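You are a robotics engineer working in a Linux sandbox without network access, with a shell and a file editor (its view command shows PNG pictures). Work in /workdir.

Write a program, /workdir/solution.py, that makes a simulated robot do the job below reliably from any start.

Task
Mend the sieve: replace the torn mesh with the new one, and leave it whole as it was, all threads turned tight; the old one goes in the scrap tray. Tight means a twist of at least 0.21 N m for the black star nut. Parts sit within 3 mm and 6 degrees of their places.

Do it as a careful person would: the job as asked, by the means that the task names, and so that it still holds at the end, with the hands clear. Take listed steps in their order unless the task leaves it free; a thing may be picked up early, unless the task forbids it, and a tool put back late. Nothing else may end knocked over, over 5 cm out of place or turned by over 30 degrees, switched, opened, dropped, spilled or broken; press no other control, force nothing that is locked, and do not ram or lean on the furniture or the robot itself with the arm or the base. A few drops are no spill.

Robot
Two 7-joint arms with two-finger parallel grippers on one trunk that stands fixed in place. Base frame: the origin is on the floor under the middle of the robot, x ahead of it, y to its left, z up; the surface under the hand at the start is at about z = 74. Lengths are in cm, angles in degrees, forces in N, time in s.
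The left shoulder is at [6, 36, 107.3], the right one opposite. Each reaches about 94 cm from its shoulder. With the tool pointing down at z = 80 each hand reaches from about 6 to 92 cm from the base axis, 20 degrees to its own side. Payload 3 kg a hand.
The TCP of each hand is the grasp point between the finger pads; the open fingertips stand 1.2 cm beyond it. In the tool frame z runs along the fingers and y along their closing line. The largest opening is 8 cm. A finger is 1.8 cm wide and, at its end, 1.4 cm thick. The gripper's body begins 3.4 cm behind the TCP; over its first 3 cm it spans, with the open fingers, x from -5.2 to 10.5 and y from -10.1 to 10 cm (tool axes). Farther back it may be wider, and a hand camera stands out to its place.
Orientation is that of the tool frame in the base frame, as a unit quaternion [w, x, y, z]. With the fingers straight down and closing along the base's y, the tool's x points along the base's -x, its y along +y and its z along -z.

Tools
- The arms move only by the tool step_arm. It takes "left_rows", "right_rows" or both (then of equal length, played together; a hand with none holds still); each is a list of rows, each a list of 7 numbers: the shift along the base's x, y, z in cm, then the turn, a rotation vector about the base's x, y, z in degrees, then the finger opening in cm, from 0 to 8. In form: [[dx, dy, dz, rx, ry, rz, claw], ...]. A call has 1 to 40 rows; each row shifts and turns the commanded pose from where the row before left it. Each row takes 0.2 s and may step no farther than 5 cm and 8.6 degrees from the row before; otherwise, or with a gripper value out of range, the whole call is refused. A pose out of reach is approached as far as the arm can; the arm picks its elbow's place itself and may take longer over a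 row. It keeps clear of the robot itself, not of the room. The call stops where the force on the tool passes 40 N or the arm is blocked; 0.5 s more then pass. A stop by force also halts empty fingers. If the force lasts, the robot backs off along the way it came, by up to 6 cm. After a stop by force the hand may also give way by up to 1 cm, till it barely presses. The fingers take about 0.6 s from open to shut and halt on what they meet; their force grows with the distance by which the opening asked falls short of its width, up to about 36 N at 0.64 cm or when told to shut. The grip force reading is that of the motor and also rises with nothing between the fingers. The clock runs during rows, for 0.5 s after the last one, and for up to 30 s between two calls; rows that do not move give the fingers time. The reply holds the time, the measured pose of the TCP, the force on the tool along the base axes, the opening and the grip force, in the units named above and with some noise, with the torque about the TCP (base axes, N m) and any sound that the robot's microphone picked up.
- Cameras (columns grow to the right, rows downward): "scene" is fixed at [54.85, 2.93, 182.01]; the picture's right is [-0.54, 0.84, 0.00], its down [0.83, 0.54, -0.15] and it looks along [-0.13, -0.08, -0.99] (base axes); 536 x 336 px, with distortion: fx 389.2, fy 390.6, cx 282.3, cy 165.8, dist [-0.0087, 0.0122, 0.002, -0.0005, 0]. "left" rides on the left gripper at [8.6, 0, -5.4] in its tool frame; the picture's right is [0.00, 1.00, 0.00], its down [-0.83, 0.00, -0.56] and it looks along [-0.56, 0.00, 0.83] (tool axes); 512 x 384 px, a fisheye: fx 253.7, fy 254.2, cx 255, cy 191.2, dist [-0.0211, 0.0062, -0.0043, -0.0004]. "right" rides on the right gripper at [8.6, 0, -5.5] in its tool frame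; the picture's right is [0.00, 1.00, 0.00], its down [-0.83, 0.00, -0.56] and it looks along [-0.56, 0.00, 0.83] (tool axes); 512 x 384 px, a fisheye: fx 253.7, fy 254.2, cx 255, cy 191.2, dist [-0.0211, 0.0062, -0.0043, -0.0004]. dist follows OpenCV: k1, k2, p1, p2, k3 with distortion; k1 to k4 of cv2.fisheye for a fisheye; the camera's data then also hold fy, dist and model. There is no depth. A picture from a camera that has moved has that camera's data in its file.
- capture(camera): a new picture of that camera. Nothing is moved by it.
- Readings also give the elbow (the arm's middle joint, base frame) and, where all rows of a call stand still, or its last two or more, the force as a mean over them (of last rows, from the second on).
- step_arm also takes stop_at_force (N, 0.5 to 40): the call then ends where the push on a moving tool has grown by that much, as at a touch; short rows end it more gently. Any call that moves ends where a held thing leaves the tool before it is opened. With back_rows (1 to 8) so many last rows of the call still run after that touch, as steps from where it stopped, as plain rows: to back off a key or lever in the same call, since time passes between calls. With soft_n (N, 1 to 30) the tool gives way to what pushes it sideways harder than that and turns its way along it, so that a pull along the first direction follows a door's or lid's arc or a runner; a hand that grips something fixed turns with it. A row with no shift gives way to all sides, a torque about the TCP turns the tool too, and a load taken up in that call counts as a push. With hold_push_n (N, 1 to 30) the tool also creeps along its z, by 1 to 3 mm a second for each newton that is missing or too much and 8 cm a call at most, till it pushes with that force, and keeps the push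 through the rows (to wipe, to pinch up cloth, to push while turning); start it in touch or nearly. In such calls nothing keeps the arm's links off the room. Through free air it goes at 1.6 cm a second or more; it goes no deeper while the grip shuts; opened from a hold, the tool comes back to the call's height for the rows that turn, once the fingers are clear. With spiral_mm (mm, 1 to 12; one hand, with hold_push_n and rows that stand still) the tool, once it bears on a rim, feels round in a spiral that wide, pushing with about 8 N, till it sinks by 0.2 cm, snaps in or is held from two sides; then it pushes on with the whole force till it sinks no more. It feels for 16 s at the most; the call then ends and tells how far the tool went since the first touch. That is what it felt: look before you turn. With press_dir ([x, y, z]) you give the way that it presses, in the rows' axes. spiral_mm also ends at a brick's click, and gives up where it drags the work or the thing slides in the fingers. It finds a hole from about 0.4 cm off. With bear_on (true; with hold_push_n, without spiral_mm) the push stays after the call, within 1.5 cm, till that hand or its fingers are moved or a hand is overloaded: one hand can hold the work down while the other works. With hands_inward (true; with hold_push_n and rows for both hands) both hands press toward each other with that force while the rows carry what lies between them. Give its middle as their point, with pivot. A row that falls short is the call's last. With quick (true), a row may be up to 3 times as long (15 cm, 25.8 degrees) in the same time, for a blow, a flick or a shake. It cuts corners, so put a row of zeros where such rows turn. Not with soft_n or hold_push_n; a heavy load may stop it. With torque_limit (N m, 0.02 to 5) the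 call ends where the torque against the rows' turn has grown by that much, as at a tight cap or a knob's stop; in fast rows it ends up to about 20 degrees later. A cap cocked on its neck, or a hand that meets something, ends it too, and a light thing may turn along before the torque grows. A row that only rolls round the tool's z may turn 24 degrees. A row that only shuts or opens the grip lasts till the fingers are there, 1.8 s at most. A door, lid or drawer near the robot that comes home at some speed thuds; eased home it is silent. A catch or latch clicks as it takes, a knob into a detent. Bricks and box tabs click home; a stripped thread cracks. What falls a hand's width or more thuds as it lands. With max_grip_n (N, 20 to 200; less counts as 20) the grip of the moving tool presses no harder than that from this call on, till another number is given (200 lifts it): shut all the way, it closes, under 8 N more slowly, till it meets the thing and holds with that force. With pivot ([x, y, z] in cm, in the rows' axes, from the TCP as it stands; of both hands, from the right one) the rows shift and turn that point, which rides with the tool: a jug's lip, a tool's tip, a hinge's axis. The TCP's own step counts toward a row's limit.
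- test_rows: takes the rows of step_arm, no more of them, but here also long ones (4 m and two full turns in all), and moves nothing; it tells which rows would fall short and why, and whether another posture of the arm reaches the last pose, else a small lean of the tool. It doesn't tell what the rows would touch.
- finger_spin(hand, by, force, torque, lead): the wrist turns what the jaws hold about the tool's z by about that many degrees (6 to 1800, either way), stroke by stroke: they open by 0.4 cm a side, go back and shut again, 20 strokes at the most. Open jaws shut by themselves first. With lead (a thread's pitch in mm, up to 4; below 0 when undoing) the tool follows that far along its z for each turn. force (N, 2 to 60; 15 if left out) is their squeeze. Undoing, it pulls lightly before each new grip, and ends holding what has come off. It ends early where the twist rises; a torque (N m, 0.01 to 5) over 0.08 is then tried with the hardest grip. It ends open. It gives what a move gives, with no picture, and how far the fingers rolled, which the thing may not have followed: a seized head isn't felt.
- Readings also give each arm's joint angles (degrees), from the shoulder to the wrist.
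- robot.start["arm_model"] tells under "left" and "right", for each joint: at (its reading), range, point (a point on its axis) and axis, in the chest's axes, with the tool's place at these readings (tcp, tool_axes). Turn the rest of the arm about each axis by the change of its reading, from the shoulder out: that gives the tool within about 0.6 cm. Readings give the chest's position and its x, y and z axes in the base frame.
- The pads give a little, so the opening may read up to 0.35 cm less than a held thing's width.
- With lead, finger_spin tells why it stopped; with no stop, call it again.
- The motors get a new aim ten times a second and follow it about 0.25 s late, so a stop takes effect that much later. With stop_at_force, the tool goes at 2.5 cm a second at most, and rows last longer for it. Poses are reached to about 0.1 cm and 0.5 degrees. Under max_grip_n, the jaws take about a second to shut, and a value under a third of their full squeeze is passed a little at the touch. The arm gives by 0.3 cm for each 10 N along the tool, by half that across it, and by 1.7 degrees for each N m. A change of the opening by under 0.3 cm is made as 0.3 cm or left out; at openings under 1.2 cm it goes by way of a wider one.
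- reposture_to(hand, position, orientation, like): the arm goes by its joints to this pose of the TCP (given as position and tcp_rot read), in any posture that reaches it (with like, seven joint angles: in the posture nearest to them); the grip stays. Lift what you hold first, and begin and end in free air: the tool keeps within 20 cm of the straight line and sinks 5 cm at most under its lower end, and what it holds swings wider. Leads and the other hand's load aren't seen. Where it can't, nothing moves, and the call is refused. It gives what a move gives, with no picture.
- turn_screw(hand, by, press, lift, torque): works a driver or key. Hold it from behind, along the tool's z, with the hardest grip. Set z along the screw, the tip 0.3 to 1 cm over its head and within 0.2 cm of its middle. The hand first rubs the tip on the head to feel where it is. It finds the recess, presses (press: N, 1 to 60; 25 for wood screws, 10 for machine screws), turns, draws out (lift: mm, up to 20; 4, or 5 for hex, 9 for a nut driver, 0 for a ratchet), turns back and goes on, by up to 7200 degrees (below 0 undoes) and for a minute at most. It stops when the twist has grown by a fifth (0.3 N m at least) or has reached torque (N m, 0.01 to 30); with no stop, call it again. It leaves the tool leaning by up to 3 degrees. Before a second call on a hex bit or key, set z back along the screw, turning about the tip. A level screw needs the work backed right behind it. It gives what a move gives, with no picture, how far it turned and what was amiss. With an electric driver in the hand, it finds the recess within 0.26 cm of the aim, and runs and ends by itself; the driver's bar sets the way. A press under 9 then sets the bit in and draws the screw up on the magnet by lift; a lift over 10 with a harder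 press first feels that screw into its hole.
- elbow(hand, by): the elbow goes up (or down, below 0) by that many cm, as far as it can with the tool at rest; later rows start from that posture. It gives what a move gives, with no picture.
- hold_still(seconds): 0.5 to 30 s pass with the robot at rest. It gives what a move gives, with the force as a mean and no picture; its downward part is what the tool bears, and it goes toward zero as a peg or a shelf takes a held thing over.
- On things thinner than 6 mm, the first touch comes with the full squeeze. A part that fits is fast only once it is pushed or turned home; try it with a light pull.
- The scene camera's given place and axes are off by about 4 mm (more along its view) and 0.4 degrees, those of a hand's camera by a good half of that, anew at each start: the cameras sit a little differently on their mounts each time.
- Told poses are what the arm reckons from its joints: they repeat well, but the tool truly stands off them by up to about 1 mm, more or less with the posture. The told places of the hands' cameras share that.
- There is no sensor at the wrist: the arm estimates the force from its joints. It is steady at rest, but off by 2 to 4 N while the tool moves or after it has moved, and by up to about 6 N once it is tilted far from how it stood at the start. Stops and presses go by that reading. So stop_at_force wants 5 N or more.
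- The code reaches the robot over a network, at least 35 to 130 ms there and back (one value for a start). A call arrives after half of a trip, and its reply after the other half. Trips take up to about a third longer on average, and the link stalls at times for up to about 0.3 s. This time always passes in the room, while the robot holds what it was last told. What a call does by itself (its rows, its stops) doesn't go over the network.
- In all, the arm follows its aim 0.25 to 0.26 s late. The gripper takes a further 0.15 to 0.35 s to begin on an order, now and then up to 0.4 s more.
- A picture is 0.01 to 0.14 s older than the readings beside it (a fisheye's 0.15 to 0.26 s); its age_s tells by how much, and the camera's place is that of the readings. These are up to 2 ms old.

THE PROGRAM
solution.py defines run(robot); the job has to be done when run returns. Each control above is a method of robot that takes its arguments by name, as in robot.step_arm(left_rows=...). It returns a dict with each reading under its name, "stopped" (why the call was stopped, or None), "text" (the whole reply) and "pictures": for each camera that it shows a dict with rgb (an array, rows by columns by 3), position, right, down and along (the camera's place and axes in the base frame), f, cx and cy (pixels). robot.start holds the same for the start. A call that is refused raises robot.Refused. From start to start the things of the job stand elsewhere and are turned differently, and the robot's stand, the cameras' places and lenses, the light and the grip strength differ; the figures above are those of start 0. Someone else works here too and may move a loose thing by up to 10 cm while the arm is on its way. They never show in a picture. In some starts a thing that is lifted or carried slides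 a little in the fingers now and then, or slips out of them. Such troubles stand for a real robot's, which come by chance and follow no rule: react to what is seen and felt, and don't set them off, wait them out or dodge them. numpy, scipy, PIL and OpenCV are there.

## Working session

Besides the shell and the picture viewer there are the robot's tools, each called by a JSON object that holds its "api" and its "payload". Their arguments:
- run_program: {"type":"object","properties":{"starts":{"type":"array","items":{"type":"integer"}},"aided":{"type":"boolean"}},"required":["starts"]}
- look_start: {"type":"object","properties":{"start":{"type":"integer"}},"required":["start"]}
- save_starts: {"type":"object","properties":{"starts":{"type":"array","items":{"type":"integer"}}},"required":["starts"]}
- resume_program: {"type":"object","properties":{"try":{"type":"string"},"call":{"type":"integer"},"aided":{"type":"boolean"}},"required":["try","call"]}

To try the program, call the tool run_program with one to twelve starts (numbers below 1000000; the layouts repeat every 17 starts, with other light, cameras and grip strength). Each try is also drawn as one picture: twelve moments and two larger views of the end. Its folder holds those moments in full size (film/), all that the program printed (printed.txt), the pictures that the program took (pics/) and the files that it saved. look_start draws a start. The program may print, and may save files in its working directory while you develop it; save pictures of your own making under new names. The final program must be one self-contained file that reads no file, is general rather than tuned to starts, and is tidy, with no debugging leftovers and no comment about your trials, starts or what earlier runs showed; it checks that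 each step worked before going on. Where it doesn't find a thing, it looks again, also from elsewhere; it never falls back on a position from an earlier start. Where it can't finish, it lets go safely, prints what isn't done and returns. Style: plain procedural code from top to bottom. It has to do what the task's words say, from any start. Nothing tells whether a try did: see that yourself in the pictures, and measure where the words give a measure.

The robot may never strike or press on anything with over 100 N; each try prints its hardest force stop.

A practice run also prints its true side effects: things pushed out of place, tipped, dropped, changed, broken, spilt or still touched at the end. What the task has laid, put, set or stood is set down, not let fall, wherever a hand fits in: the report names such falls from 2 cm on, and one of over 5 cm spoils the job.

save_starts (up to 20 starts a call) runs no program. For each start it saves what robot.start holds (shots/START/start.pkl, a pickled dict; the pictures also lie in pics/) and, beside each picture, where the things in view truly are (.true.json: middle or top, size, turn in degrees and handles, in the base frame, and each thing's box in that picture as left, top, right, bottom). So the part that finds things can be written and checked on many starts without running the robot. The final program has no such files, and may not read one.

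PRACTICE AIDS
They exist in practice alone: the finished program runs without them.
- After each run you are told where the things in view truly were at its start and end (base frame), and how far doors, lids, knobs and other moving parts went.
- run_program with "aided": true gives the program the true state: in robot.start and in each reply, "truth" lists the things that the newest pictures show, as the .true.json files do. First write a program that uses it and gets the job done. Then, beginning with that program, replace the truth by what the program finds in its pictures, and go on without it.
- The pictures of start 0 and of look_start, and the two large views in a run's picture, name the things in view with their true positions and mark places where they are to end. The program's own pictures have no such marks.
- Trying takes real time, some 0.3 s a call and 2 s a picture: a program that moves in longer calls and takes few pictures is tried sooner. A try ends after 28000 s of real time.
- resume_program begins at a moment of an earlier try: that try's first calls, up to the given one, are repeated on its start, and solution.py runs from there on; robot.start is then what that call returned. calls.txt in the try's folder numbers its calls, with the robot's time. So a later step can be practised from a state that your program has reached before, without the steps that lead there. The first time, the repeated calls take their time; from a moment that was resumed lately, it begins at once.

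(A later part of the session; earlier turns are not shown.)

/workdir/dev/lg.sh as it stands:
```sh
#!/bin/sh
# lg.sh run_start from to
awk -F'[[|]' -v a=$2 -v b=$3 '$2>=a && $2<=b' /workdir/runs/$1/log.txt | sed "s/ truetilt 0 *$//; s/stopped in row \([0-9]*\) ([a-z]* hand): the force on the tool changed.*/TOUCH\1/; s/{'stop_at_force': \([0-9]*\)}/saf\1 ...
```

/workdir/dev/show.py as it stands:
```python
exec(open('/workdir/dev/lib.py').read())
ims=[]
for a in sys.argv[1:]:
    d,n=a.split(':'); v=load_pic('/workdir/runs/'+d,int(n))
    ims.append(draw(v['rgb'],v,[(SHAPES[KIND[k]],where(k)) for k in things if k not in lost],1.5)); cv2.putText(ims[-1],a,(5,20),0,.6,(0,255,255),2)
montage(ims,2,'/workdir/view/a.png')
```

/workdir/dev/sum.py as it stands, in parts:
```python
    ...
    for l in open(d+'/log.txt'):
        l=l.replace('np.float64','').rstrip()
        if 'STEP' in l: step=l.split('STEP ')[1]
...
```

View /workdir/view/a.png

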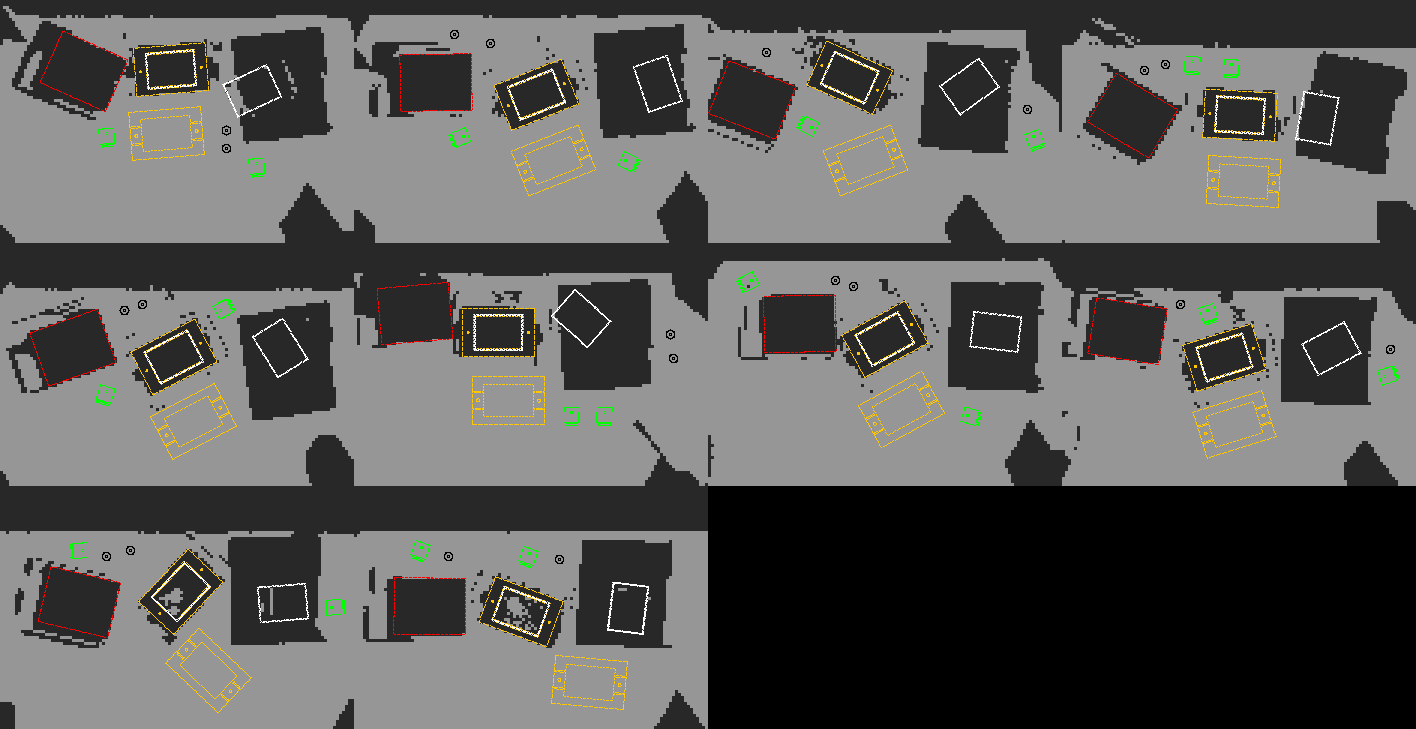

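{"api": "run_program", "payload": {"starts": [3,9,16,11,6,10,1,12], "aided": true}}

```text
start 3: the program ran to its end; ended at 957 s after 659 calls; force stops 1, the hardest at 40 N; side effects: none; picture: runs/019_start3/film.png
truly, at the start (base frame, cm): sieve base frame middle [62.5, 15.4, 78.6], turned -63.0 degrees; new mesh middle [59.7, 51.1, 76.4], turned -148.0 degrees; sieve clamp frame middle [62.5, 15.4, 78.9], turned -63.0 degrees; green sieve handle middle [57.1, 25.8, 81.3], turned 117.0 degrees; green sieve handle middle [67.9, 5.0, 81.3], turned -63.0 degrees; black star nut middle [57.8, 24.4, 82.1], turned -63.0 degrees; black star nut middle [67.1, 6.5, 82.1], turned -63.0 degrees; torn mesh middle [62.5, 15.4, 77.5], turned -63.0 degrees; scrap tray top [59.7, -17.8, 74.4], turned -70.0 degrees; scrap tray middle [59.7, -17.8, 75.7], turned -70.0 degrees; mesh board middle [63.9, 52.9, 75.1], turned -82.0 degrees
truly, at the end (base frame, cm): sieve base frame middle [62.6, 15.9, 78.6], turned -77.0 degrees; new mesh middle [62.5, 15.9, 77.5], turned 103.0 degrees; sieve clamp frame middle [62.6, 15.9, 78.9], turned -78.0 degrees; green sieve handle middle [60.0, 27.4, 81.3], turned 101.0 degrees; green sieve handle middle [65.1, 4.5, 81.3], turned -78.0 degrees; black star nut middle [60.4, 25.7, 82.1], turned -175.0 degrees; black star nut middle [64.8, 6.0, 82.1], turned 114.0 degrees; torn mesh middle [59.7, -18.1, 75.9], turned -71.0 degrees; scrap tray top [59.7, -17.8, 74.4], turned -70.0 degrees
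[234] Trying again: the clamp frame slipped out of the fingers
[378] Trying again: stopped in row 4 (left hand): the force on the tool passed its limit at 40 N (the readings are from after the stop); the commanded pose is now the measured one
[616] Trying again: the left hand fell short
[656] The sieve is mended.

start 9: the program ran to its end; ended at 961 s after 624 calls; force stops 0; side effects: none; picture: runs/019_start9/film.png
truly, at the start (base frame, cm): sieve base frame middle [62.6, 11.6, 78.6], turned -73.0 degrees; new mesh middle [59.7, 47.4, 76.4], turned -62.0 degrees; sieve clamp frame middle [62.6, 11.6, 78.9], turned -73.0 degrees; green sieve handle middle [59.1, 22.8, 81.3], turned 107.0 degrees; green sieve handle middle [66.1, 0.4, 81.3], turned -73.0 degrees; black star nut middle [59.6, 21.2, 82.1], turned -73.0 degrees; black star nut middle [65.6, 1.9, 82.1], turned -73.0 degrees; torn mesh middle [62.6, 11.6, 77.5], turned -73.0 degrees; scrap tray top [53.8, -20.6, 74.4], turned -99.0 degrees; scrap tray middle [53.8, -20.6, 75.7], turned -99.0 degrees; mesh board middle [60.2, 44.8, 75.1], turned -93.0 degrees
truly, at the end (base frame, cm): sieve base frame middle [62.2, 11.8, 78.6], turned -86.0 degrees; new mesh middle [62.2, 11.8, 77.5], turned -86.0 degrees; sieve clamp frame middle [62.2, 11.9, 78.9], turned -86.0 degrees; green sieve handle middle [61.3, 23.5, 81.3], turned 94.0 degrees; green sieve handle middle [63.1, 0.1, 81.3], turned -86.0 degrees; black star nut middle [61.4, 21.9, 82.1], turned 171.0 degrees; black star nut middle [62.9, 1.8, 82.1], turned 171.0 degrees; torn mesh middle [53.7, -20.7, 75.9], turned -99.0 degrees; scrap tray top [53.8, -20.6, 74.4], turned -99.0 degrees
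[236] Trying again: the clamp frame slipped out of the fingers
[268] Trying again: the first handle is not where it was
[475] Trying again: the second nut does not sit right
[621] The sieve is mended.

start 16: the program ran to its end; ended at 849 s after 587 calls; force stops 0; side effects: none; picture: runs/019_start16/film.png
truly, at the start (base frame, cm): sieve base frame middle [50.4, 4.8, 78.6], turned -114.0 degrees; new mesh middle [53.2, 44.9, 76.4], turned -55.0 degrees; sieve clamp frame middle [50.4, 4.8, 78.9], turned -114.0 degrees; green sieve handle middle [55.2, 15.5, 81.3], turned 66.0 degrees; green sieve handle middle [45.6, -5.9, 81.3], turned -114.0 degrees; black star nut middle [54.5, 14.0, 82.1], turned -114.0 degrees; black star nut middle [46.3, -4.4, 82.1], turned -114.0 degrees; torn mesh middle [50.4, 4.8, 77.5], turned -114.0 degrees; scrap tray top [57.6, -27.1, 74.4], turned -111.0 degrees; scrap tray middle [57.6, -27.1, 75.7], turned -111.0 degrees; mesh board middle [56.9, 43.4, 75.1], turned -95.0 degrees
truly, at the end (base frame, cm): sieve base frame middle [49.2, 5.3, 78.6], turned -132.0 degrees; new mesh middle [49.1, 5.3, 77.5], turned -132.0 degrees; sieve clamp frame middle [49.2, 5.3, 78.9], turned -132.0 degrees; green sieve handle middle [57.0, 14.0, 81.3], turned 47.0 degrees; green sieve handle middle [41.3, -3.4, 81.3], turned -132.0 degrees; black star nut middle [55.9, 12.8, 82.1], turned 132.0 degrees; black star nut middle [42.4, -2.2, 82.1], turned 129.0 degrees; torn mesh middle [57.2, -27.5, 75.9], turned -111.0 degrees; scrap tray top [57.6, -27.1, 74.4], turned -111.0 degrees
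[215] Trying again: the new mesh is not where it was
[584] The sieve is mended.

start 11: the program ran to its end; ended at 950 s after 643 calls; force stops 0; side effects: none; picture: runs/019_start11/film.png
truly, at the start (base frame, cm): sieve base frame middle [56.1, 18.3, 78.6], turned -69.0 degrees; new mesh middle [52.1, 58.6, 76.4], turned -161.0 degrees; sieve clamp frame middle [56.1, 18.3, 78.9], turned -69.0 degrees; green sieve handle middle [51.8, 29.2, 81.3], turned 111.0 degrees; green sieve handle middle [60.4, 7.4, 81.3], turned -69.0 degrees; black star nut middle [52.4, 27.7, 82.1], turned -69.0 degrees; black star nut middle [59.8, 8.9, 82.1], turned -69.0 degrees; torn mesh middle [56.1, 18.3, 77.5], turned -69.0 degrees; scrap tray top [52.3, -16.5, 74.4], turned -89.0 degrees; scrap tray middle [52.3, -16.5, 75.7], turned -89.0 degrees; mesh board middle [51.8, 52.7, 75.1], turned -84.0 degrees
truly, at the end (base frame, cm): sieve base frame middle [53.3, 17.7, 78.6], turned -75.0 degrees; new mesh middle [53.4, 17.6, 77.5], turned 105.0 degrees; sieve clamp frame middle [53.2, 17.7, 78.9], turned -75.0 degrees; green sieve handle middle [50.4, 29.0, 81.3], turned 102.0 degrees; green sieve handle middle [56.3, 6.2, 81.3], turned -74.0 degrees; black star nut middle [50.7, 27.4, 82.1], turned -129.0 degrees; black star nut middle [55.9, 7.9, 82.8], turned -135.0 degrees; torn mesh middle [52.2, -16.4, 75.9], turned -89.0 degrees; scrap tray top [52.3, -16.5, 74.4], turned -89.0 degrees
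[237] Trying again: the clamp frame slipped out of the fingers
[283] Trying again: the left hand fell short
[294] Trying again: the left hand fell short
[486] Trying again: the second nut does not sit right
[508] Trying again: the second nut does not sit right
[530] Trying again: the second nut does not sit right
[552] Trying again: the second nut does not sit right
[574] Trying again: the second nut does not sit right
[596] Trying again: the second nut does not sit right
[618] Trying again: the second nut does not sit right
[640] Trying again: the second nut does not sit right
[640] Stopped, as a step failed again and again. Not done: put the second nut on; tighten the second nut

start 6: the program ran to its end; ended at 1114 s after 779 calls; force stops 0; side effects: none; picture: runs/019_start6/film.png
truly, at the start (base frame, cm): sieve base frame middle [56.4, 16.5, 78.6], turned -61.0 degrees; new mesh middle [54.3, 53.3, 76.4], turned -97.0 degrees; sieve clamp frame middle [56.4, 16.5, 78.9], turned -61.0 degrees; green sieve handle middle [50.9, 26.7, 81.3], turned 119.0 degrees; green sieve handle middle [62.0, 6.2, 81.3], turned -61.0 degrees; black star nut middle [51.6, 25.3, 82.1], turned -61.0 degrees; black star nut middle [61.3, 7.6, 82.1], turned -61.0 degrees; torn mesh middle [56.4, 16.5, 77.5], turned -61.0 degrees; scrap tray top [51.8, -12.0, 74.4], turned -89.0 degrees; scrap tray middle [51.8, -12.0, 75.7], turned -89.0 degrees; mesh board middle [55.4, 51.9, 75.1], turned -93.0 degrees
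truly, at the end (base frame, cm): sieve base frame middle [61.2, 18.9, 78.6], turned -85.0 degrees; new mesh middle [61.1, 18.9, 77.5], turned -85.0 degrees; sieve clamp frame middle [61.2, 18.8, 78.9], turned -85.0 degrees; green sieve handle middle [60.2, 30.5, 81.3], turned 94.0 degrees; green sieve handle middle [62.3, 7.2, 81.3], turned -85.0 degrees; black star nut middle [60.3, 28.9, 82.1], turned 166.0 degrees; black star nut middle [62.2, 8.8, 82.1], turned 133.0 degrees; torn mesh middle [51.8, -11.9, 75.9], turned -89.0 degrees; scrap tray top [51.8, -12.0, 74.4], turned -89.0 degrees
[213] Trying again: the new mesh slipped out of the fingers
[472] Trying again: the left hand fell short
[687] Trying again: stopped in row 1 (left hand): the held thing left the tool; the commanded pose is now the measured one
[692] Trying again: the base frame is not where it was
[756] Trying again: the left hand fell short
[776] The second handle does not sit right. The second nut does not sit right.

start 10: the program ran to its end; ended at 495 s after 289 calls; force stops 0; side effects: none; picture: runs/019_start10/film.png
truly, at the start (base frame, cm): sieve base frame middle [47.6, 14.4, 78.6], turned -85.0 degrees; new mesh middle [54.4, 41.6, 76.4], turned 115.0 degrees; sieve clamp frame middle [47.6, 14.4, 78.9], turned -85.0 degrees; green sieve handle middle [46.6, 26.1, 81.3], turned 95.0 degrees; green sieve handle middle [48.6, 2.8, 81.3], turned -85.0 degrees; black star nut middle [46.8, 24.5, 82.1], turned -85.0 degrees; black star nut middle [48.4, 4.4, 82.1], turned -85.0 degrees; torn mesh middle [47.6, 14.4, 77.5], turned -85.0 degrees; scrap tray top [48.3, -15.6, 74.4], turned -113.0 degrees; scrap tray middle [48.3, -15.6, 75.7], turned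 -113.0 degrees; mesh board middle [52.4, 50.5, 75.1], turned -83.0 degrees
truly, at the end (base frame, cm): sieve base frame middle [47.4, 14.4, 78.6], turned -84.0 degrees; new mesh middle [47.4, 14.5, 77.5], turned 96.0 degrees; sieve clamp frame middle [46.6, 14.4, 84.1], turned -85.0 degrees; green sieve handle middle [80.8, 44.2, 75.4], turned 5.0 degrees; green sieve handle middle [70.4, -7.0, 75.4], turned 5.0 degrees; black star nut middle [66.8, 32.9, 74.8], turned -154.0 degrees; black star nut middle [72.7, 32.9, 74.8], turned -141.0 degrees; torn mesh middle [48.4, -15.6, 75.9], turned -114.0 degrees; scrap tray top [48.3, -15.6, 74.4], turned -113.0 degrees
[259] Trying again: the clamp frame is not where it was
[287] Stopped, as the clamp frame cannot be found. Not done: put the clamp frame on; put the first handle on; put the second handle on; put the first nut on; tighten the first nut; put the second nut on; tighten the second nut

start 1: the program ran to its end; ended at 1126 s after 775 calls; force stops 0; side effects: none; picture: runs/019_start1/film.png
truly, at the start (base frame, cm): sieve base frame middle [58.6, 12.6, 78.6], turned -112.0 degrees; new mesh middle [64.6, 47.1, 76.4], turned -148.0 degrees; sieve clamp frame middle [58.6, 12.6, 78.9], turned -112.0 degrees; green sieve handle middle [62.9, 23.5, 81.3], turned 68.0 degrees; green sieve handle middle [54.2, 1.7, 81.3], turned -112.0 degrees; black star nut middle [62.3, 22.0, 82.1], turned -112.0 degrees; black star nut middle [54.8, 3.2, 82.1], turned -112.0 degrees; torn mesh middle [58.6, 12.6, 77.5], turned -112.0 degrees; scrap tray top [54.0, -16.6, 74.4], turned -100.0 degrees; scrap tray middle [54.0, -16.6, 75.7], turned -100.0 degrees; mesh board middle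 [57.7, 46.4, 75.1], turned -103.0 degrees
truly, at the end (base frame, cm): sieve base frame middle [56.8, 12.0, 78.6], turned -125.0 degrees; new mesh middle [56.8, 12.0, 77.5], turned -124.0 degrees; sieve clamp frame middle [56.8, 12.1, 78.9], turned -125.0 degrees; green sieve handle middle [63.5, 21.7, 81.3], turned 54.0 degrees; green sieve handle middle [50.2, 2.3, 81.3], turned -124.0 degrees; black star nut middle [62.6, 20.3, 82.1], turned 131.0 degrees; black star nut middle [51.1, 3.7, 82.1], turned -170.0 degrees; torn mesh middle [54.0, -16.5, 75.9], turned -100.0 degrees; scrap tray top [54.0, -16.6, 74.4], turned -100.0 degrees
[216] Trying again: the new mesh slipped out of the fingers
[272] Trying again: the first handle is not where it was
[295] Trying again: the first handle needed another grip
[508] Trying again: the second nut does not sit right
[525] Trying again: the left hand fell short
[541] Trying again: the second nut does not sit right
[563] Trying again: the second nut does not sit right
[585] Trying again: the second nut does not sit right
[607] Trying again: the second nut does not sit right
[629] Trying again: the second nut does not sit right
[772] The clamp frame does not sit right. The second handle does not sit right. The first nut does not sit right. The second nut does not sit right.

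start 12: the program ran to its end; ended at 838 s after 579 calls; force stops 0; side effects: none; picture: runs/019_start12/film.png
truly, at the start (base frame, cm): sieve base frame middle [54.9, 13.3, 78.6], turned -75.0 degrees; new mesh middle [55.6, 44.1, 76.4], turned -67.0 degrees; sieve clamp frame middle [54.9, 13.3, 78.9], turned -75.0 degrees; green sieve handle middle [52.0, 24.6, 81.3], turned 105.0 degrees; green sieve handle middle [57.9, 1.9, 81.3], turned -75.0 degrees; black star nut middle [52.4, 23.0, 82.1], turned -75.0 degrees; black star nut middle [57.5, 3.5, 82.1], turned -75.0 degrees; torn mesh middle [54.9, 13.3, 77.5], turned -75.0 degrees; scrap tray top [60.9, -20.0, 74.4], turned -86.0 degrees; scrap tray middle [60.9, -20.0, 75.7], turned -86.0 degrees
truly, at the end (base frame, cm): sieve base frame middle [54.9, 13.3, 78.6], turned -89.0 degrees; new mesh middle [54.9, 13.3, 77.5], turned -89.0 degrees; sieve clamp frame middle [54.9, 13.4, 78.9], turned -89.0 degrees; green sieve handle middle [54.8, 25.0, 81.3], turned 90.0 degrees; green sieve handle middle [54.9, 1.6, 81.3], turned -91.0 degrees; black star nut middle [54.8, 23.4, 82.1], turned 173.0 degrees; black star nut middle [55.0, 3.2, 82.1], turned 169.0 degrees; torn mesh middle [60.8, -20.5, 75.9], turned -85.0 degrees; scrap tray top [60.9, -20.0, 74.4], turned -86.0 degrees
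[576] The sieve is mended.
```

```bash
cd /workdir; echo "--- 11 nut"; dev/lg.sh 019_start11 468 490 190 | sed 's/np.float64//g'; echo "--- 10 clamp"; dev/lg.sh 019_start10 243 275 190| sed 's/np.float64//g'
```

```text
--- 11 nut
[468|739s] step l n2 [35.95 -9.06 77.97] aim (35.93 -9.09 77.96 y-98.8 t0.0) F[1.0 -1.7 -0.2] w4.03 j3 1.8 
[469|739s] see second nut [0.69] (35.94 -9.11 74.01 y-128.0 t0.2) err [ 0.04 -0.11 0.01] y1.0
[470|741s] step l n5 [35.97 -9.18 75.57] aim (35.95 -9.17 75.55 y-98.4 t0.4) F[0.9 -2.7 -0.3] w4.03 j3 0.7 saf7 
[471|742s] step l n1 [35.94 -9.22 75.58] aim (35.95 -9.17 75.55 y-98.4 t0.4) F[1.0 -3.1 -0.1] w2.81 j3 0.8 
[472|744s] step l n7 [35.94 -9.17 85.4] aim (35.95 -9.17 85.45 y-98.4 t0.4) F[0.9 -1.4 -1.7] w2.81 j3 1.8 
[473|747s] step l n9 [56.59 8.19 86.6] aim (56.53 8.17 86.55 y-104.5 t0.1) F[-0.6 -3.1 -1.0] w2.81 j3 -4.4 
[474|748s] step l n1 [56.57 8.2 86.57] aim (56.53 8.17 86.55 y-104.5 t0.1) F[-0.6 -2.7 -1.3] w2.81 j3 -4.4 
[475|748s] load second nut [0.79 0.8] (-0.09 0.00 -1.57 y-29.4 t0.2) err [ 0.02 -0.09 0.07] y0.0 truetilt 1
[475|748s] see base [0.77] (53.63 18.07 74.00 y105.8 t0.0) err [-0.17 -0.13 -0. ] y-0.2
[476|749s] step l n1 [56.3 8.22 85.42] aim (56.28 8.23 85.48 y-104.5 t0.8) F[-0.7 -3.3 -2.5] w2.81 j3 -3.8 
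[477|749s] load second nut [0.75 0.76] (-0.08 0.00 -1.58 y-29.8 t0.3) err [ 0.06 -0.1 0.07] y-0.4 truetilt 1
[477|749s] see base [0.79] (53.61 18.06 74.02 y105.9 t0.0) err [-0.19 -0.14 0.02] y-0.1
[478|751s] step l n1 [56.36 8.31 85.02] aim (56.31 8.27 85.08 y-104.5 t0.7) F[-0.7 -3.9 -1.3] w2.81 j3 -3.7 
[479|752s] step l n3 [56.36 8.33 84.8] aim (56.31 8.24 84.06 y-104.5 t0.5) F[-0.3 -3.7 -0.8] w2.81 j3 -3.6 saf7 TOUCH3
[480|753s] step l n2 [56.32 8.32 84.8] aim (56.31 8.24 84.06 y-104.5 t0.5) F[-1.0 -3.1 -0.5] w2.81 j3 -3.5 saf7 TOUCH2
[481|757s] step l n3 [56.51 8.34 83.67] aim (56.32 8.32 84.80 y-104.5 t0.5) F[0.4 -3.1 -1.8] w2.77 j3 -3.4 {'hold_push_n': 8 'spiral_mm': 4} stopped in row 3 (left hand): it sank and bears a
[482|757s] load second nut [0.76 0.77] (-0.12 0.01 -1.59 y-28.8 t0.3) err [-0.02 -0.04 0.09] y-0.4
[483|759s] step l n1 [56.51 8.34 83.67] aim (56.51 8.34 83.49 y-104.5 t0.1) F[-1.7 -1.7 2.8] w2.77 j3 -3.4 saf7 
[484|760s] step l n1 [56.51 8.35 83.67] aim (56.51 8.34 83.57 y-104.5 t0.1) F[0.0 -2.1 -1.6] w3.46 j3 -3.4 
[485|762s] step l n3 [56.58 8.37 90.45] aim (56.51 8.34 90.57 y-104.5 t0.1) F[-0.1 -2.4 -1.0] w3.46 j3 -3.3 
[486|762s] see second nut [0.67] (56.59 8.48 82.10 y-132.4 t0.2) err [-0.02 -0.02 0.1 ] y0.6
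[486|762s] see base [0.86] (53.53 18.08 74.00 y105.8 t0.0) err [-0.17 -0.12 -0. ] y-0.2
[486|762s] !! Trying again: the second nut does not sit right
[487|764s] step l n1 [56.57 8.49 90.62] aim (56.58 8.48 90.65 y-102.4 t0.2) F[-0.1 -2.8 -0.9] w3.96 j3 -3.6 
[488|764s] step l n1 [56.57 8.49 90.63] aim (56.58 8.48 90.65 y-102.4 t0.2) F[0.0 -2.9 -0.9] w3.96 j3 -3.6 
[489|764s] search left second nut [0.63 0.14 0.37 0.17 0.26 0.0 0.17 0.0 0.0 0.17] 0.63 (56.62 8.54 82.16 y47.9 t0.9)
[489|764s] see second nut [0.63] (56.61 8.56 82.18 y-132.0 t0.3) err [0.01 0.07 0.18] y1.0
[490|766s] step l n2 [56.61 8.6 86.08] aim (56.61 8.57 86.13 y-102.4 t0.0) F[-0.1 -1.0 -0.1] w3.96 j3 -3.0 
--- 10 clamp
[243|400s] step l n2 [40.12 13.71 87.67] aim (40.16 13.73 87.65 y-83.7 t0.4) F[0.5 0.6 -2.8] w2.57 j3 -5.3 
[244|400s] load clamp [0.86 0.86] (0.05 6.78 -2.51 y179.9 t1.2) err [ 0.06 0.02 -0.01] y0.2 truetilt 1
[244|400s] see base [0.89] (46.75 14.36 74.00 y96.1 t0.0) err [-0.65 0.06 -0. ] y0.1
[245|401s] step l n1 [40.06 13.7 86.52] aim (40.08 13.69 86.55 y-83.8 t1.3) F[0.8 0.0 -2.1] w2.57 j3 -5.2 
[246|401s] load clamp [0.87 0.87] (0.04 6.78 -2.50 y179.9 t1.2) err [0.1 0.03 0.08] y0.3 truetilt 1
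[246|401s] see base [0.86] (46.86 14.39 74.02 y96.2 t0.0) err [-0.54 0.09 0.02] y0.2
[247|402s] step l n1 [40.11 13.63 86.16] aim (40.13 13.66 86.16 y-83.8 t1.0) F[0.5 -0.5 -2.2] w2.57 j3 -5.2 
[248|403s] step l n1 [40.2 13.69 85.89] aim (40.19 13.75 85.85 y-83.8 t1.2) F[-1.0 0.1 0.4] w2.57 j3 -5.2 
[249|410s] step l n32 [40.23 13.7 85.45] aim (40.19 13.75 85.35 y-83.8 t1.2) F[-2.0 -0.2 4.4] w2.57 j3 -4.9 saf14 
[250|411s] step l n1 [40.16 13.7 85.09] aim (40.19 13.75 85.05 y-83.8 t1.2) F[-2.2 0.0 6.4] w2.6 j3 -4.8 saf7 
[251|411s] load clamp [0.61 0.62] (0.09 6.77 -2.46 y-180.0 t1.4) err [ 0.01 -0.08 -0.63] y-0.0 truetilt 5
[252|414s] step l n11 [40.17 13.72 81.37] aim (40.19 13.75 79.99 y-83.8 t1.2) F[-0.1 1.1 -2.1] w2.57 j3 -3.6 saf7 TOUCH10
[253|415s] step l n3 [40.27 13.67 81.35] aim (40.19 13.75 79.99 y-83.8 t1.2) F[0.2 -0.4 -0.8] w2.57 j3 -3.6 saf7 TOUCH2
[254|422s] step l n32 [40.22 13.71 81.27] aim (40.27 13.67 81.05 y-83.8 t0.9) F[-0.1 0.0 5.9] w2.57 j3 -3.8 saf14 
[255|423s] step l n3 [40.24 13.71 81.29] aim (40.19 13.75 79.99 y-83.8 t1.2) F[-1.4 0.8 1.7] w2.57 j3 -3.5 saf7 TOUCH2
[256|424s] step l n3 [40.29 13.68 81.32] aim (40.19 13.75 79.99 y-83.8 t1.2) F[-0.9 -0.6 -0.3] w2.57 j3 -3.3 saf7 TOUCH2
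[257|426s] step l n1 [40.19 13.65 81.21] aim (40.29 13.68 81.32 y-83.7 t0.8) F[-1.1 0.6 -0.3] w3.25 j3 -2.4 
[258|427s] step l n3 [40.18 13.7 88.23] aim (40.29 13.68 88.31 y-83.7 t0.8) F[-0.7 0.5 -0.3] w3.25 j3 -3.3 
[259|427s] see clamp [0.45] (47.00 14.31 78.78 y96.3 t0.5) err [ 0.39 -0.1 -3.87] y1.3 truetilt 31 FAILED
[259|427s] !! Trying again: the clamp is not where it was
[260|428s] step l n2 [46.54 16.81 93.02] aim (46.50 16.76 93.00 y-78.4 t0.0) F[-0.6 0.5 -0.9] w3.25 j3 -6.5 
[261|429s] step l n1 [46.5 16.77 93.0] aim (46.50 16.76 93.00 y-78.4 t0.0) F[-0.6 0.4 -0.7] w3.25 j3 -6.5 
[262|429s] search left clamp [0.43 0.45 0.44 0.43 0.59 0.44 0.47 0.48 0.59 0.42] 0.47 (47.97 18.40 81.54 y95.3 t4.5)
[263|436s] step l n13 [44.78 13.07 97.11] aim (44.80 13.13 97.00 y28.2 t0.0) F[0.0 -0.7 -0.4] w3.25 j3 3.7 
[264|436s] step l n1 [44.81 13.06 97.07] aim (44.80 13.13 97.00 y28.2 t0.0) F[0.3 -0.2 -0.8] w3.25 j3 3.6 
[265|436s] search left clamp [0.44 0.58 0.42 0.38 0.45 0.41 0.45 0.35 0.39 0.43] 0.45 (47.19 17.68 79.24 y95.5 t5.8)
[266|444s] repo l n0 [31.01 32.04 119.99] aim (44.80 13.13 97.00 y28.2 t0.0) F[0.6 0.0 -0.1] w3.25 j3 0.1 {'hand': 'left' 'position': [31.0 32.0 120.0] 'orientation': [(0.0) np.flo
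[267|444s] step l n1 [31.02 32.02 119.99] aim (31.00 32.00 120.00 y0.0 t0.0) F[0.5 -0.1 -0.1] w3.25 j3 0.1 
[268|444s] search None clamp [0.55 0.51 0.6 0.62 0.68 0.63 0.48 0.38 0.51 0.47] 0.6 (47.17 14.18 78.00 y96.5 t8.8)
[269|451s] repo l n0 [46.68 16.57 93.04] aim (31.00 32.00 120.00 y0.0 t0.0) F[-0.5 1.1 -0.6] w3.25 j3 1.0 {'hand': 'left' 'position': [46.68175920285105 16.635018224146176 93.0] 'orientation
[270|452s] step l n1 [46.68 16.76 93.01] aim (46.68 16.64 93.00 y-78.8 t0.0) F[-0.3 -0.3 0.1] w3.25 j3 0.8 
[271|453s] step l n1 [46.6 16.67 91.94] aim (46.68 16.64 92.00 y-78.8 t0.0) F[0.1 0.6 -1.0] w3.25 j3 0.9 
[272|453s] see clamp [0.42] (47.17 14.18 78.00 y96.5 t8.8) err [ 0.78 -0.17 -4.66] y1.5 truetilt 31 FAILED
[273|457s] step l n15 [37.33 13.39 102.01] aim (37.32 13.38 102.00 y158.2 t0.0) F[-0.6 0.2 -1.2] w3.25 j3 -6.1 
[274|458s] step l n1 [37.35 13.39 102.04] aim (37.32 13.38 102.00 y158.2 t0.0) F[-0.4 0.5 -0.8] w3.25 j3 -6.1 
[275|458s] search left clamp [0.37 0.57 0.53 0.73 0.45 0.35 0.48 0.29 0.35 0.3] 0.45 (47.66 13.86 80.12 y95.2 t2.3)
```

```bash
cd /workdir && for a in "3 370 380" "3 610 617" "11 279 295" "6 468 473" "6 680 693" "1 521 526"; do echo "--- $a"; set -- $a; dev/lg.sh 019_start$1 $2 $3 175 | sed 's/np.float64//g'; done
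```

```text
--- 3 370 380
[370|617s] step l n6 [57.58 24.62 84.7] aim (57.49 24.65 84.75 y82.6 t0.0) F[0.8 0.1 -0.9] w3.96 j3 13.3 
[371|617s] see base [0.73] (62.36 15.70 74.01 y117.5 t0.0) err [0.06 0. 0.01] y-0.5
[371|617s] see first nut [0.7] (57.54 24.67 81.39 y-151.2 t0.2) err [-0.06 0.07 0.09] y-0.2
[372|620s] step l n4 [57.5 24.58 82.96] aim (57.45 24.65 82.98 y82.6 t0.0) F[0.7 -0.3 -0.3] w2.87 j3 12.5 
[373|622s] step l n6 [57.52 24.6 84.72] aim (57.45 24.65 84.74 y67.6 t0.0) F[0.5 -0.2 0.7] w3.96 j3 15.3 
[374|622s] see base [0.87] (62.34 15.73 74.02 y117.8 t0.0) err [0.04 0.03 0.02] y-0.2
[374|622s] see first nut [0.68] (57.48 24.66 81.40 y-149.5 t0.3) err [-0.02 0.07 0.1 ] y1.5
[375|625s] step l n4 [57.45 24.67 82.88] aim (57.41 24.69 82.96 y67.6 t0.0) F[0.8 -1.0 0.5] w2.9 j3 14.3 
[376|627s] step l n6 [57.47 24.69 84.7] aim (57.41 24.69 84.75 y52.6 t0.0) F[1.6 -0.9 0.6] w4.0 j3 17.5 
[377|627s] see base [0.84] (62.32 15.76 74.03 y117.9 t0.0) err [0.12 0.06 0.03] y-0.1
[377|627s] see first nut [0.7] (57.43 24.68 81.41 y-153.2 t0.4) err [0.03 0.09 0.11] y-2.2
[378|630s] step l n4 [57.48 24.71 83.76] aim (57.37 24.65 82.98 y52.6 t0.0) F[0.6 -1.2 -0.1] w3.64 j3 16.2 stopped in row 4 (left hand): the force on the tool passed its limit
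[378|630s] !! Trying again: stopped in row 4 (left hand): the force on the tool passed its limit at 40 N (the readings are from after the stop); the commanded pose is now the 
[379|630s] step l n1 [57.47 24.71 83.81] aim (57.48 24.71 83.76 y53.1 t1.3) F[0.4 -0.3 2.1] w4.45 j3 16.2 
[380|631s] step l n2 [57.47 24.74 87.96] aim (57.48 24.71 88.00 y53.1 t1.3) F[0.3 -0.4 0.0] w4.45 j3 17.9 
--- 3 610 617
[610|899s] step l n1 [64.99 6.0 83.49] aim (64.89 6.03 83.46 y158.1 t0.0) F[1.1 0.1 24.6] w2.81 j3 50.1 
[611|899s] see base [0.7] (61.05 15.47 73.98 y111.9 t0.0) err [ 0.05 0.07 -0.02] y-0.1
[612|901s] step l n1 [64.98 5.98 83.49] aim (64.89 6.03 83.46 y152.1 t0.0) F[-0.2 -2.7 23.6] w2.72 j3 50.8 
[613|901s] see base [0.71] (61.05 15.49 73.98 y111.8 t0.0) err [ 0.05 0.08 -0.02] y-0.2
[614|902s] step l n1 [64.98 5.97 83.49] aim (64.89 6.03 83.44 y146.1 t0.0) F[1.0 -3.0 24.4] w2.68 j3 51.4 
[615|902s] see base [0.68] (61.04 15.51 73.99 y111.8 t0.0) err [ 0.04 0.11 -0.01] y-0.2
[616|908s] step l n17 [64.75 6.3 83.43] aim (64.89 6.03 84.64 y68.0 t0.0) F[1.2 -0.4 -0.4] w3.98 j3 4.1 
[616|908s] !! Trying again: the left hand fell short
[617|909s] step l n2 [64.7 6.22 87.95] aim (64.75 6.30 88.00 y68.9 t0.2) F[1.8 -2.8 0.3] w3.98 j3 4.4 
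--- 11 279 295
[279|449s] load first handle [0.87 0.88] (0.28 0.00 -1.89 y-179.8 t2.9) err [ 0.04 -0. 0.08] y0.1 truetilt 1
[279|449s] see base [0.71] (55.64 18.17 74.00 y112.7 t0.0) err [-0.16 -0.13 0. ] y-0.3
[280|451s] step l n1 [51.71 27.7 85.45] aim (51.64 27.66 85.40 y-67.8 t2.9) F[0.8 -2.2 0.2] w4.97 j3 -22.3 
[281|452s] step l n3 [51.68 27.6 85.17] aim (51.61 27.63 84.26 y-67.8 t3.2) F[1.5 -2.4 -0.1] w4.97 j3 -22.2 saf7 TOUCH2
[282|453s] step l n2 [51.66 27.62 85.17] aim (51.61 27.63 84.26 y-67.8 t3.2) F[0.2 -1.9 -0.3] w4.97 j3 -22.2 saf7 TOUCH2
[283|472s] step l n3 [51.68 27.76 81.82] aim (51.66 27.62 85.17 y-67.6 t3.1) F[0.8 -0.8 7.8] w4.97 j3 -17.9 {'hold_push_n': 8 'spiral_mm': 4} the left tool went since the firs
[283|472s] !! Trying again: the left hand fell short
[284|473s] step l n4 [51.54 27.7 86.16] aim (51.68 27.76 86.41 y-68.7 t2.9) F[1.3 -1.1 -0.9] w4.97 j3 -20.3 
[285|474s] step l n1 [51.56 27.7 86.31] aim (51.64 27.76 86.42 y-68.7 t2.9) F[1.0 -0.8 -1.0] w4.97 j3 -20.3 
[286|475s] step l n1 [51.59 27.62 86.79] aim (51.68 27.67 86.91 y-67.6 t2.9) F[0.1 -1.6 -1.0] w4.97 j3 -20.5 
[287|476s] step l n1 [51.61 27.61 86.81] aim (51.68 27.67 86.91 y-67.6 t2.9) F[0.1 -1.6 -0.8] w4.97 j3 -20.5 
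[288|476s] load first handle [0.88 0.88] (0.28 0.00 -1.89 y-179.9 t2.8) err [ 0.05 -0. -0. ] y-0.7
[288|476s] see base [0.7] (55.37 18.24 73.99 y112.4 t0.0) err [-0.23 -0.16 -0.01] y-0.6
[289|477s] step l n1 [51.47 27.79 85.82] aim (51.52 27.82 85.90 y-68.5 t2.7) F[-0.9 -2.4 -1.6] w4.97 j3 -20.0 
[290|477s] load first handle [0.89 0.89] (0.28 0.01 -1.91 y-179.8 t2.7) err [0.06 0.01 0.02] y0.4
[290|477s] see base [0.72] (55.38 18.25 74.01 y112.3 t0.0) err [-0.22 -0.15 0.01] y-0.7
[291|479s] step l n1 [51.48 27.73 85.35] aim (51.49 27.79 85.45 y-68.6 t2.4) F[-0.6 -2.4 -1.2] w4.97 j3 -19.8 
[292|480s] step l n3 [51.46 27.73 85.15] aim (51.49 27.84 84.42 y-68.6 t2.1) F[-0.3 -2.6 -0.5] w4.97 j3 -19.4 saf7 TOUCH3
[293|481s] step l n2 [51.45 27.74 85.15] aim (51.49 27.84 84.42 y-68.6 t2.1) F[-0.5 -2.8 -0.1] w4.97 j3 -19.3 saf7 TOUCH2
[294|500s] step l n3 [51.47 27.81 81.8] aim (51.45 27.74 85.15 y-67.9 t2.7) F[1.4 0.1 5.9] w4.97 j3 -15.1 {'hold_push_n': 8 'spiral_mm': 4} the left tool went since the first 
[294|500s] !! Trying again: the left hand fell short
[295|502s] step l n4 [51.29 27.77 86.21] aim (51.47 27.81 86.45 y-69.1 t2.2) F[-1.1 -2.4 -1.3] w4.97 j3 -17.3 
--- 6 468 473
[468|718s] step l n1 [51.02 25.24 83.49] aim (50.91 25.28 83.42 y165.5 t0.0) F[-0.8 1.7 27.5] w2.67 j3 69.0 
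[469|718s] see base [0.84] (55.77 16.35 73.98 y119.8 t0.0) err [-0.23 -0.15 -0.02] y-0.2
[470|720s] step l n1 [51.02 25.23 83.49] aim (50.92 25.28 83.39 y159.5 t0.0) F[-0.2 3.0 27.6] w2.76 j3 69.8 
[471|720s] see base [0.81] (55.76 16.36 73.98 y119.7 t0.0) err [-0.24 -0.14 -0.02] y-0.3
[472|726s] step l n18 [50.85 25.27 83.7] aim (50.92 25.28 84.63 y81.6 t0.0) F[-0.3 0.3 1.2] w3.94 j3 26.7 
[472|726s] !! Trying again: the left hand fell short
[473|727s] step l n2 [50.82 25.31 88.01] aim (50.85 25.27 88.00 y82.9 t0.2) F[-0.4 1.5 1.8] w3.94 j3 30.7 
--- 6 680 693
[680|996s] see base [0.77] (55.43 17.12 73.97 y113.1 t0.0) err [-0.07 -0.08 -0.03] y0.1
[681|998s] step l n1 [59.57 6.71 83.5] aim (59.76 6.97 83.49 y-86.0 t0.0) F[-6.8 -11.1 26.9] w2.64 j3 33.3 
[682|998s] see base [0.8] (55.42 17.11 73.97 y113.1 t0.0) err [-0.08 -0.09 -0.03] y0.1
[683|999s] step l n1 [59.59 7.13 83.51] aim (59.67 6.81 83.49 y-92.0 t0.0) F[-8.4 -4.0 28.5] w2.64 j3 34.2 
[684|999s] see base [0.7] (55.92 17.77 73.97 y110.8 t0.0) err [-0.08 -0.13 -0.03] y-0.2
[685|1001s] step l n1 [59.51 6.99 83.5] aim (59.67 7.03 83.52 y-98.0 t0.0) F[-10.3 -6.4 29.6] w2.6 j3 35.2 
[686|1001s] see base [0.81] (55.92 17.78 73.96 y110.8 t0.0) err [-0.18 -0.12 -0.04] y-0.2
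[687|1002s] step l n1 [59.53 6.95 83.55] aim (59.61 7.03 83.57 y-104.0 t0.0) F[-3.2 0.3 3.5] w0.0 j3 35.4 stopped in row 1 (left hand): the held thing left the tool; the comma
[687|1002s] !! Trying again: stopped in row 1 (left hand): the held thing left the tool; the commanded pose is now the measured one
[688|1004s] step l n1 [59.5 6.97 83.54] aim (59.53 6.95 83.55 y-98.1 t0.5) F[-1.0 -0.7 1.9] w0.81 j3 35.4 
[689|1005s] step l n2 [59.45 6.9 87.83] aim (59.53 6.95 88.00 y-98.1 t0.5) F[-2.3 -1.0 -2.2] w0.78 j3 38.6 
[690|1010s] step l n21 [59.72 8.43 89.93] aim (59.76 8.47 89.81 y67.9 t0.0) F[-0.2 0.5 0.4] w4.0 j3 11.7 
[691|1011s] step l n1 [59.71 8.39 89.88] aim (59.76 8.47 89.81 y67.9 t0.0) F[-0.6 0.6 0.0] w4.0 j3 11.8 
[692|1011s] see base [0.34] (55.92 17.78 73.96 y110.8 t0.0) err [-3.88 -0.32 -0.04] y6.8 truetilt 0 FAILED
[692|1011s] !! Trying again: the base is not where it was
[693|1013s] step l n3 [54.85 15.6 92.96] aim (54.86 15.52 93.00 y65.0 t0.0) F[-1.0 -0.1 0.4] w4.0 j3 11.8 
--- 1 521 526
[521|780s] load second nut [0.88 0.91] (0.09 -0.04 -1.57 y-19.2 t0.3) err [-0.01 0.03 0.11] y1.3 truetilt 2
[521|780s] search left base [0.49 0.37 0.21 0.25] 0.49 (56.68 13.10 73.97 y62.7 t0.3)
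[521|780s] see base [0.62] (56.69 13.08 73.97 y62.7 t0.0) err [-0.31 0.18 -0.03] y0.7
[522|782s] step l n1 [52.01 4.14 85.0] aim (52.06 4.14 84.89 y-59.2 t0.7) F[0.1 -1.5 0.1] w2.7 j3 2.2 
[523|784s] step l n3 [52.07 4.13 84.84] aim (52.09 4.19 83.84 y-59.2 t0.3) F[-0.3 -1.1 1.9] w2.7 j3 2.3 saf7 TOUCH3
[524|785s] step l n3 [52.1 4.12 84.81] aim (52.09 4.19 83.84 y-59.2 t0.3) F[0.8 -1.5 0.1] w2.7 j3 2.6 saf7 TOUCH3
[525|803s] step l n3 [52.07 4.05 83.68] aim (52.10 4.12 84.81 y-59.2 t0.3) F[2.2 2.9 6.8] w2.7 j3 3.4 {'hold_push_n': 8 'spiral_mm': 4} the left tool went since the first touc
[525|803s] !! Trying again: the left hand fell short
[526|804s] step l n2 [51.8 4.01 85.1] aim (52.07 4.05 85.45 y-59.3 t0.0) F[1.7 -1.4 -2.1] w2.7 j3 3.7 
```

```bash
cd /workdir && dev/lg.sh 019_start3 560 590 150 | sed 's/np.float64//g' | grep -v "see base"; echo; dev/lg.sh 019_start11 258 272 170 | sed 's/np.float64//g'; python dev/show.py 019_start10:244 019_start10:251 019_start10:259 019_start11:475
```

```text
[560|862s] step l n1 [64.86 5.99 83.53] aim (64.79 6.10 83.44 y-51.9 t0.0) F[-3.3 -0.4 24.2] w2.67 j3 26.3 
[562|864s] step l n1 [64.86 5.98 83.53] aim (64.79 6.09 83.43 y-57.9 t0.0) F[-2.1 -1.5 24.2] w2.67 j3 27.3 
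[564|865s] step l n1 [64.85 5.97 83.53] aim (64.79 6.08 83.42 y-63.9 t0.0) F[-2.5 -1.5 23.6] w2.67 j3 28.4 
[566|867s] step l n1 [64.83 5.96 83.52] aim (64.79 6.07 83.41 y-69.9 t0.0) F[-1.5 -1.0 23.1] w2.67 j3 29.4 
[568|868s] step l n1 [64.82 5.96 83.52] aim (64.79 6.06 83.40 y-75.9 t0.0) F[-3.8 -0.6 25.8] w2.67 j3 30.4 
[570|870s] step l n1 [64.81 5.93 83.53] aim (64.79 6.06 83.44 y-81.9 t0.0) F[-5.2 -1.2 25.4] w2.67 j3 31.3 
[572|871s] step l n1 [64.8 5.93 83.52] aim (64.79 6.03 83.45 y-87.9 t0.0) F[-4.3 -1.3 25.7] w2.67 j3 32.3 
[574|872s] step l n1 [64.79 5.93 83.52] aim (64.79 6.03 83.46 y-93.9 t0.0) F[-5.2 1.0 25.3] w2.67 j3 33.2 
[576|874s] step l n1 [64.77 5.94 83.52] aim (64.79 6.03 83.47 y-99.9 t0.0) F[-3.7 -0.9 25.8] w2.67 j3 34.2 
[578|875s] step l n1 [64.76 5.94 83.51] aim (64.79 6.03 83.49 y-105.9 t0.0) F[-6.0 0.6 25.8] w2.67 j3 35.2 
[580|877s] step l n1 [64.77 5.94 83.51] aim (64.79 6.03 83.51 y-111.9 t0.0) F[-3.6 -0.8 23.3] w2.67 j3 36.1 
[582|878s] step l n1 [64.76 5.95 83.51] aim (64.79 6.03 83.49 y-117.9 t0.0) F[-4.4 -0.3 24.9] w2.67 j3 38.0 
[584|880s] step l n1 [64.75 5.96 83.51] aim (64.79 6.03 83.49 y-123.9 t0.0) F[-4.2 -1.1 24.6] w2.68 j3 38.8 
[586|881s] step l n1 [64.74 5.97 83.51] aim (64.79 6.03 83.49 y-129.9 t0.0) F[-5.9 0.3 22.9] w2.68 j3 39.7 
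[588|883s] step l n1 [64.73 5.98 83.5] aim (64.79 6.03 83.47 y-135.9 t0.0) F[-5.2 -1.3 26.0] w2.68 j3 40.5 
[590|884s] step l n1 [64.73 5.98 83.5] aim (64.79 6.03 83.49 y-141.9 t0.0) F[-5.9 0.6 25.2] w2.68 j3 41.4 

[258|423s] load clamp [0.91 0.91] (-0.01 6.71 -2.67 y-179.8 t0.1) err [ 0.04 -0.03 -0.02] y-0.1
[258|423s] see base [0.84] (55.75 18.36 74.01 y113.0 t0.0) err [-0.05 0.06 0.01] y0.0
[259|424s] step l n1 [49.55 15.7 86.14] aim (49.53 15.79 86.15 y-67.1 t0.1) F[-1.6 -0.5 -1.8] w2.56 j3 -16.7 
[260|425s] step l n3 [49.57 15.79 85.06] aim (49.56 15.84 85.08 y-67.5 t0.1) F[-0.2 -1.4 -1.9] w2.56 j3 -16.0 saf7 
[261|425s] load clamp [0.91 0.91] (0.00 6.71 -2.66 y-179.9 t0.1) err [ 0.05 0.01 -0. ] y-0.2 truetilt 1
[262|429s] step l n11 [49.59 15.82 80.17] aim (49.56 15.84 80.04 y-67.5 t0.1) F[-2.3 0.1 4.9] w2.56 j3 -12.3 saf7 
[263|430s] step l n1 [49.57 15.82 79.96] aim (49.56 15.84 80.07 y-67.5 t0.1) F[-0.2 -2.0 -0.3] w3.28 j3 -12.1 
[264|432s] step l n3 [49.52 15.83 87.0] aim (49.56 15.84 87.06 y-67.5 t0.1) F[0.2 -2.0 -0.7] w3.28 j3 -15.9 
[265|432s] see clamp [0.89] (55.75 18.43 77.50 y112.8 t0.1) err [0.05 0.03 0.05] y-0.2
[265|432s] see base [0.88] (55.63 18.23 74.00 y112.7 t0.0) err [-0.17 -0.07 0. ] y-0.3
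[265|432s] STEP put_on first handle
[266|433s] step l n1 [49.51 15.86 87.89] aim (49.56 15.84 88.00 y-67.5 t0.1) F[0.4 -1.6 -1.3] w3.28 j3 -16.1 
[267|436s] step l n10 [78.25 47.36 87.89] aim (78.21 47.36 88.00 y-112.1 t0.8) F[0.2 -1.4 -2.3] w5.98 j3 -15.7 
[268|437s] step l n2 [78.29 47.34 82.87] aim (78.21 47.36 82.91 y-112.1 t0.8) F[0.7 -2.5 0.3] w5.98 j3 -14.3 
[269|437s] see first handle [0.92] (78.11 47.11 74.02 y67.9 t0.8) err [ 0.02 -0.03 0.04] y-0.1
[270|438s] step l n2 [78.3 47.35 78.26] aim (78.23 47.36 78.32 y-112.1 t0.0) F[1.2 -1.1 -0.3] w5.98 j3 -12.5 
[271|438s] see first handle [0.93] (78.12 47.09 74.02 y67.8 t0.9) err [ 0.03 -0.05 0.04] y-0.2
[272|440s] step l n5 [78.25 47.39 75.97] aim (78.15 47.36 75.99 y-112.2 t0.1) F[1.7 -1.4 0.1] w5.98 j3 -11.9 saf7 
```

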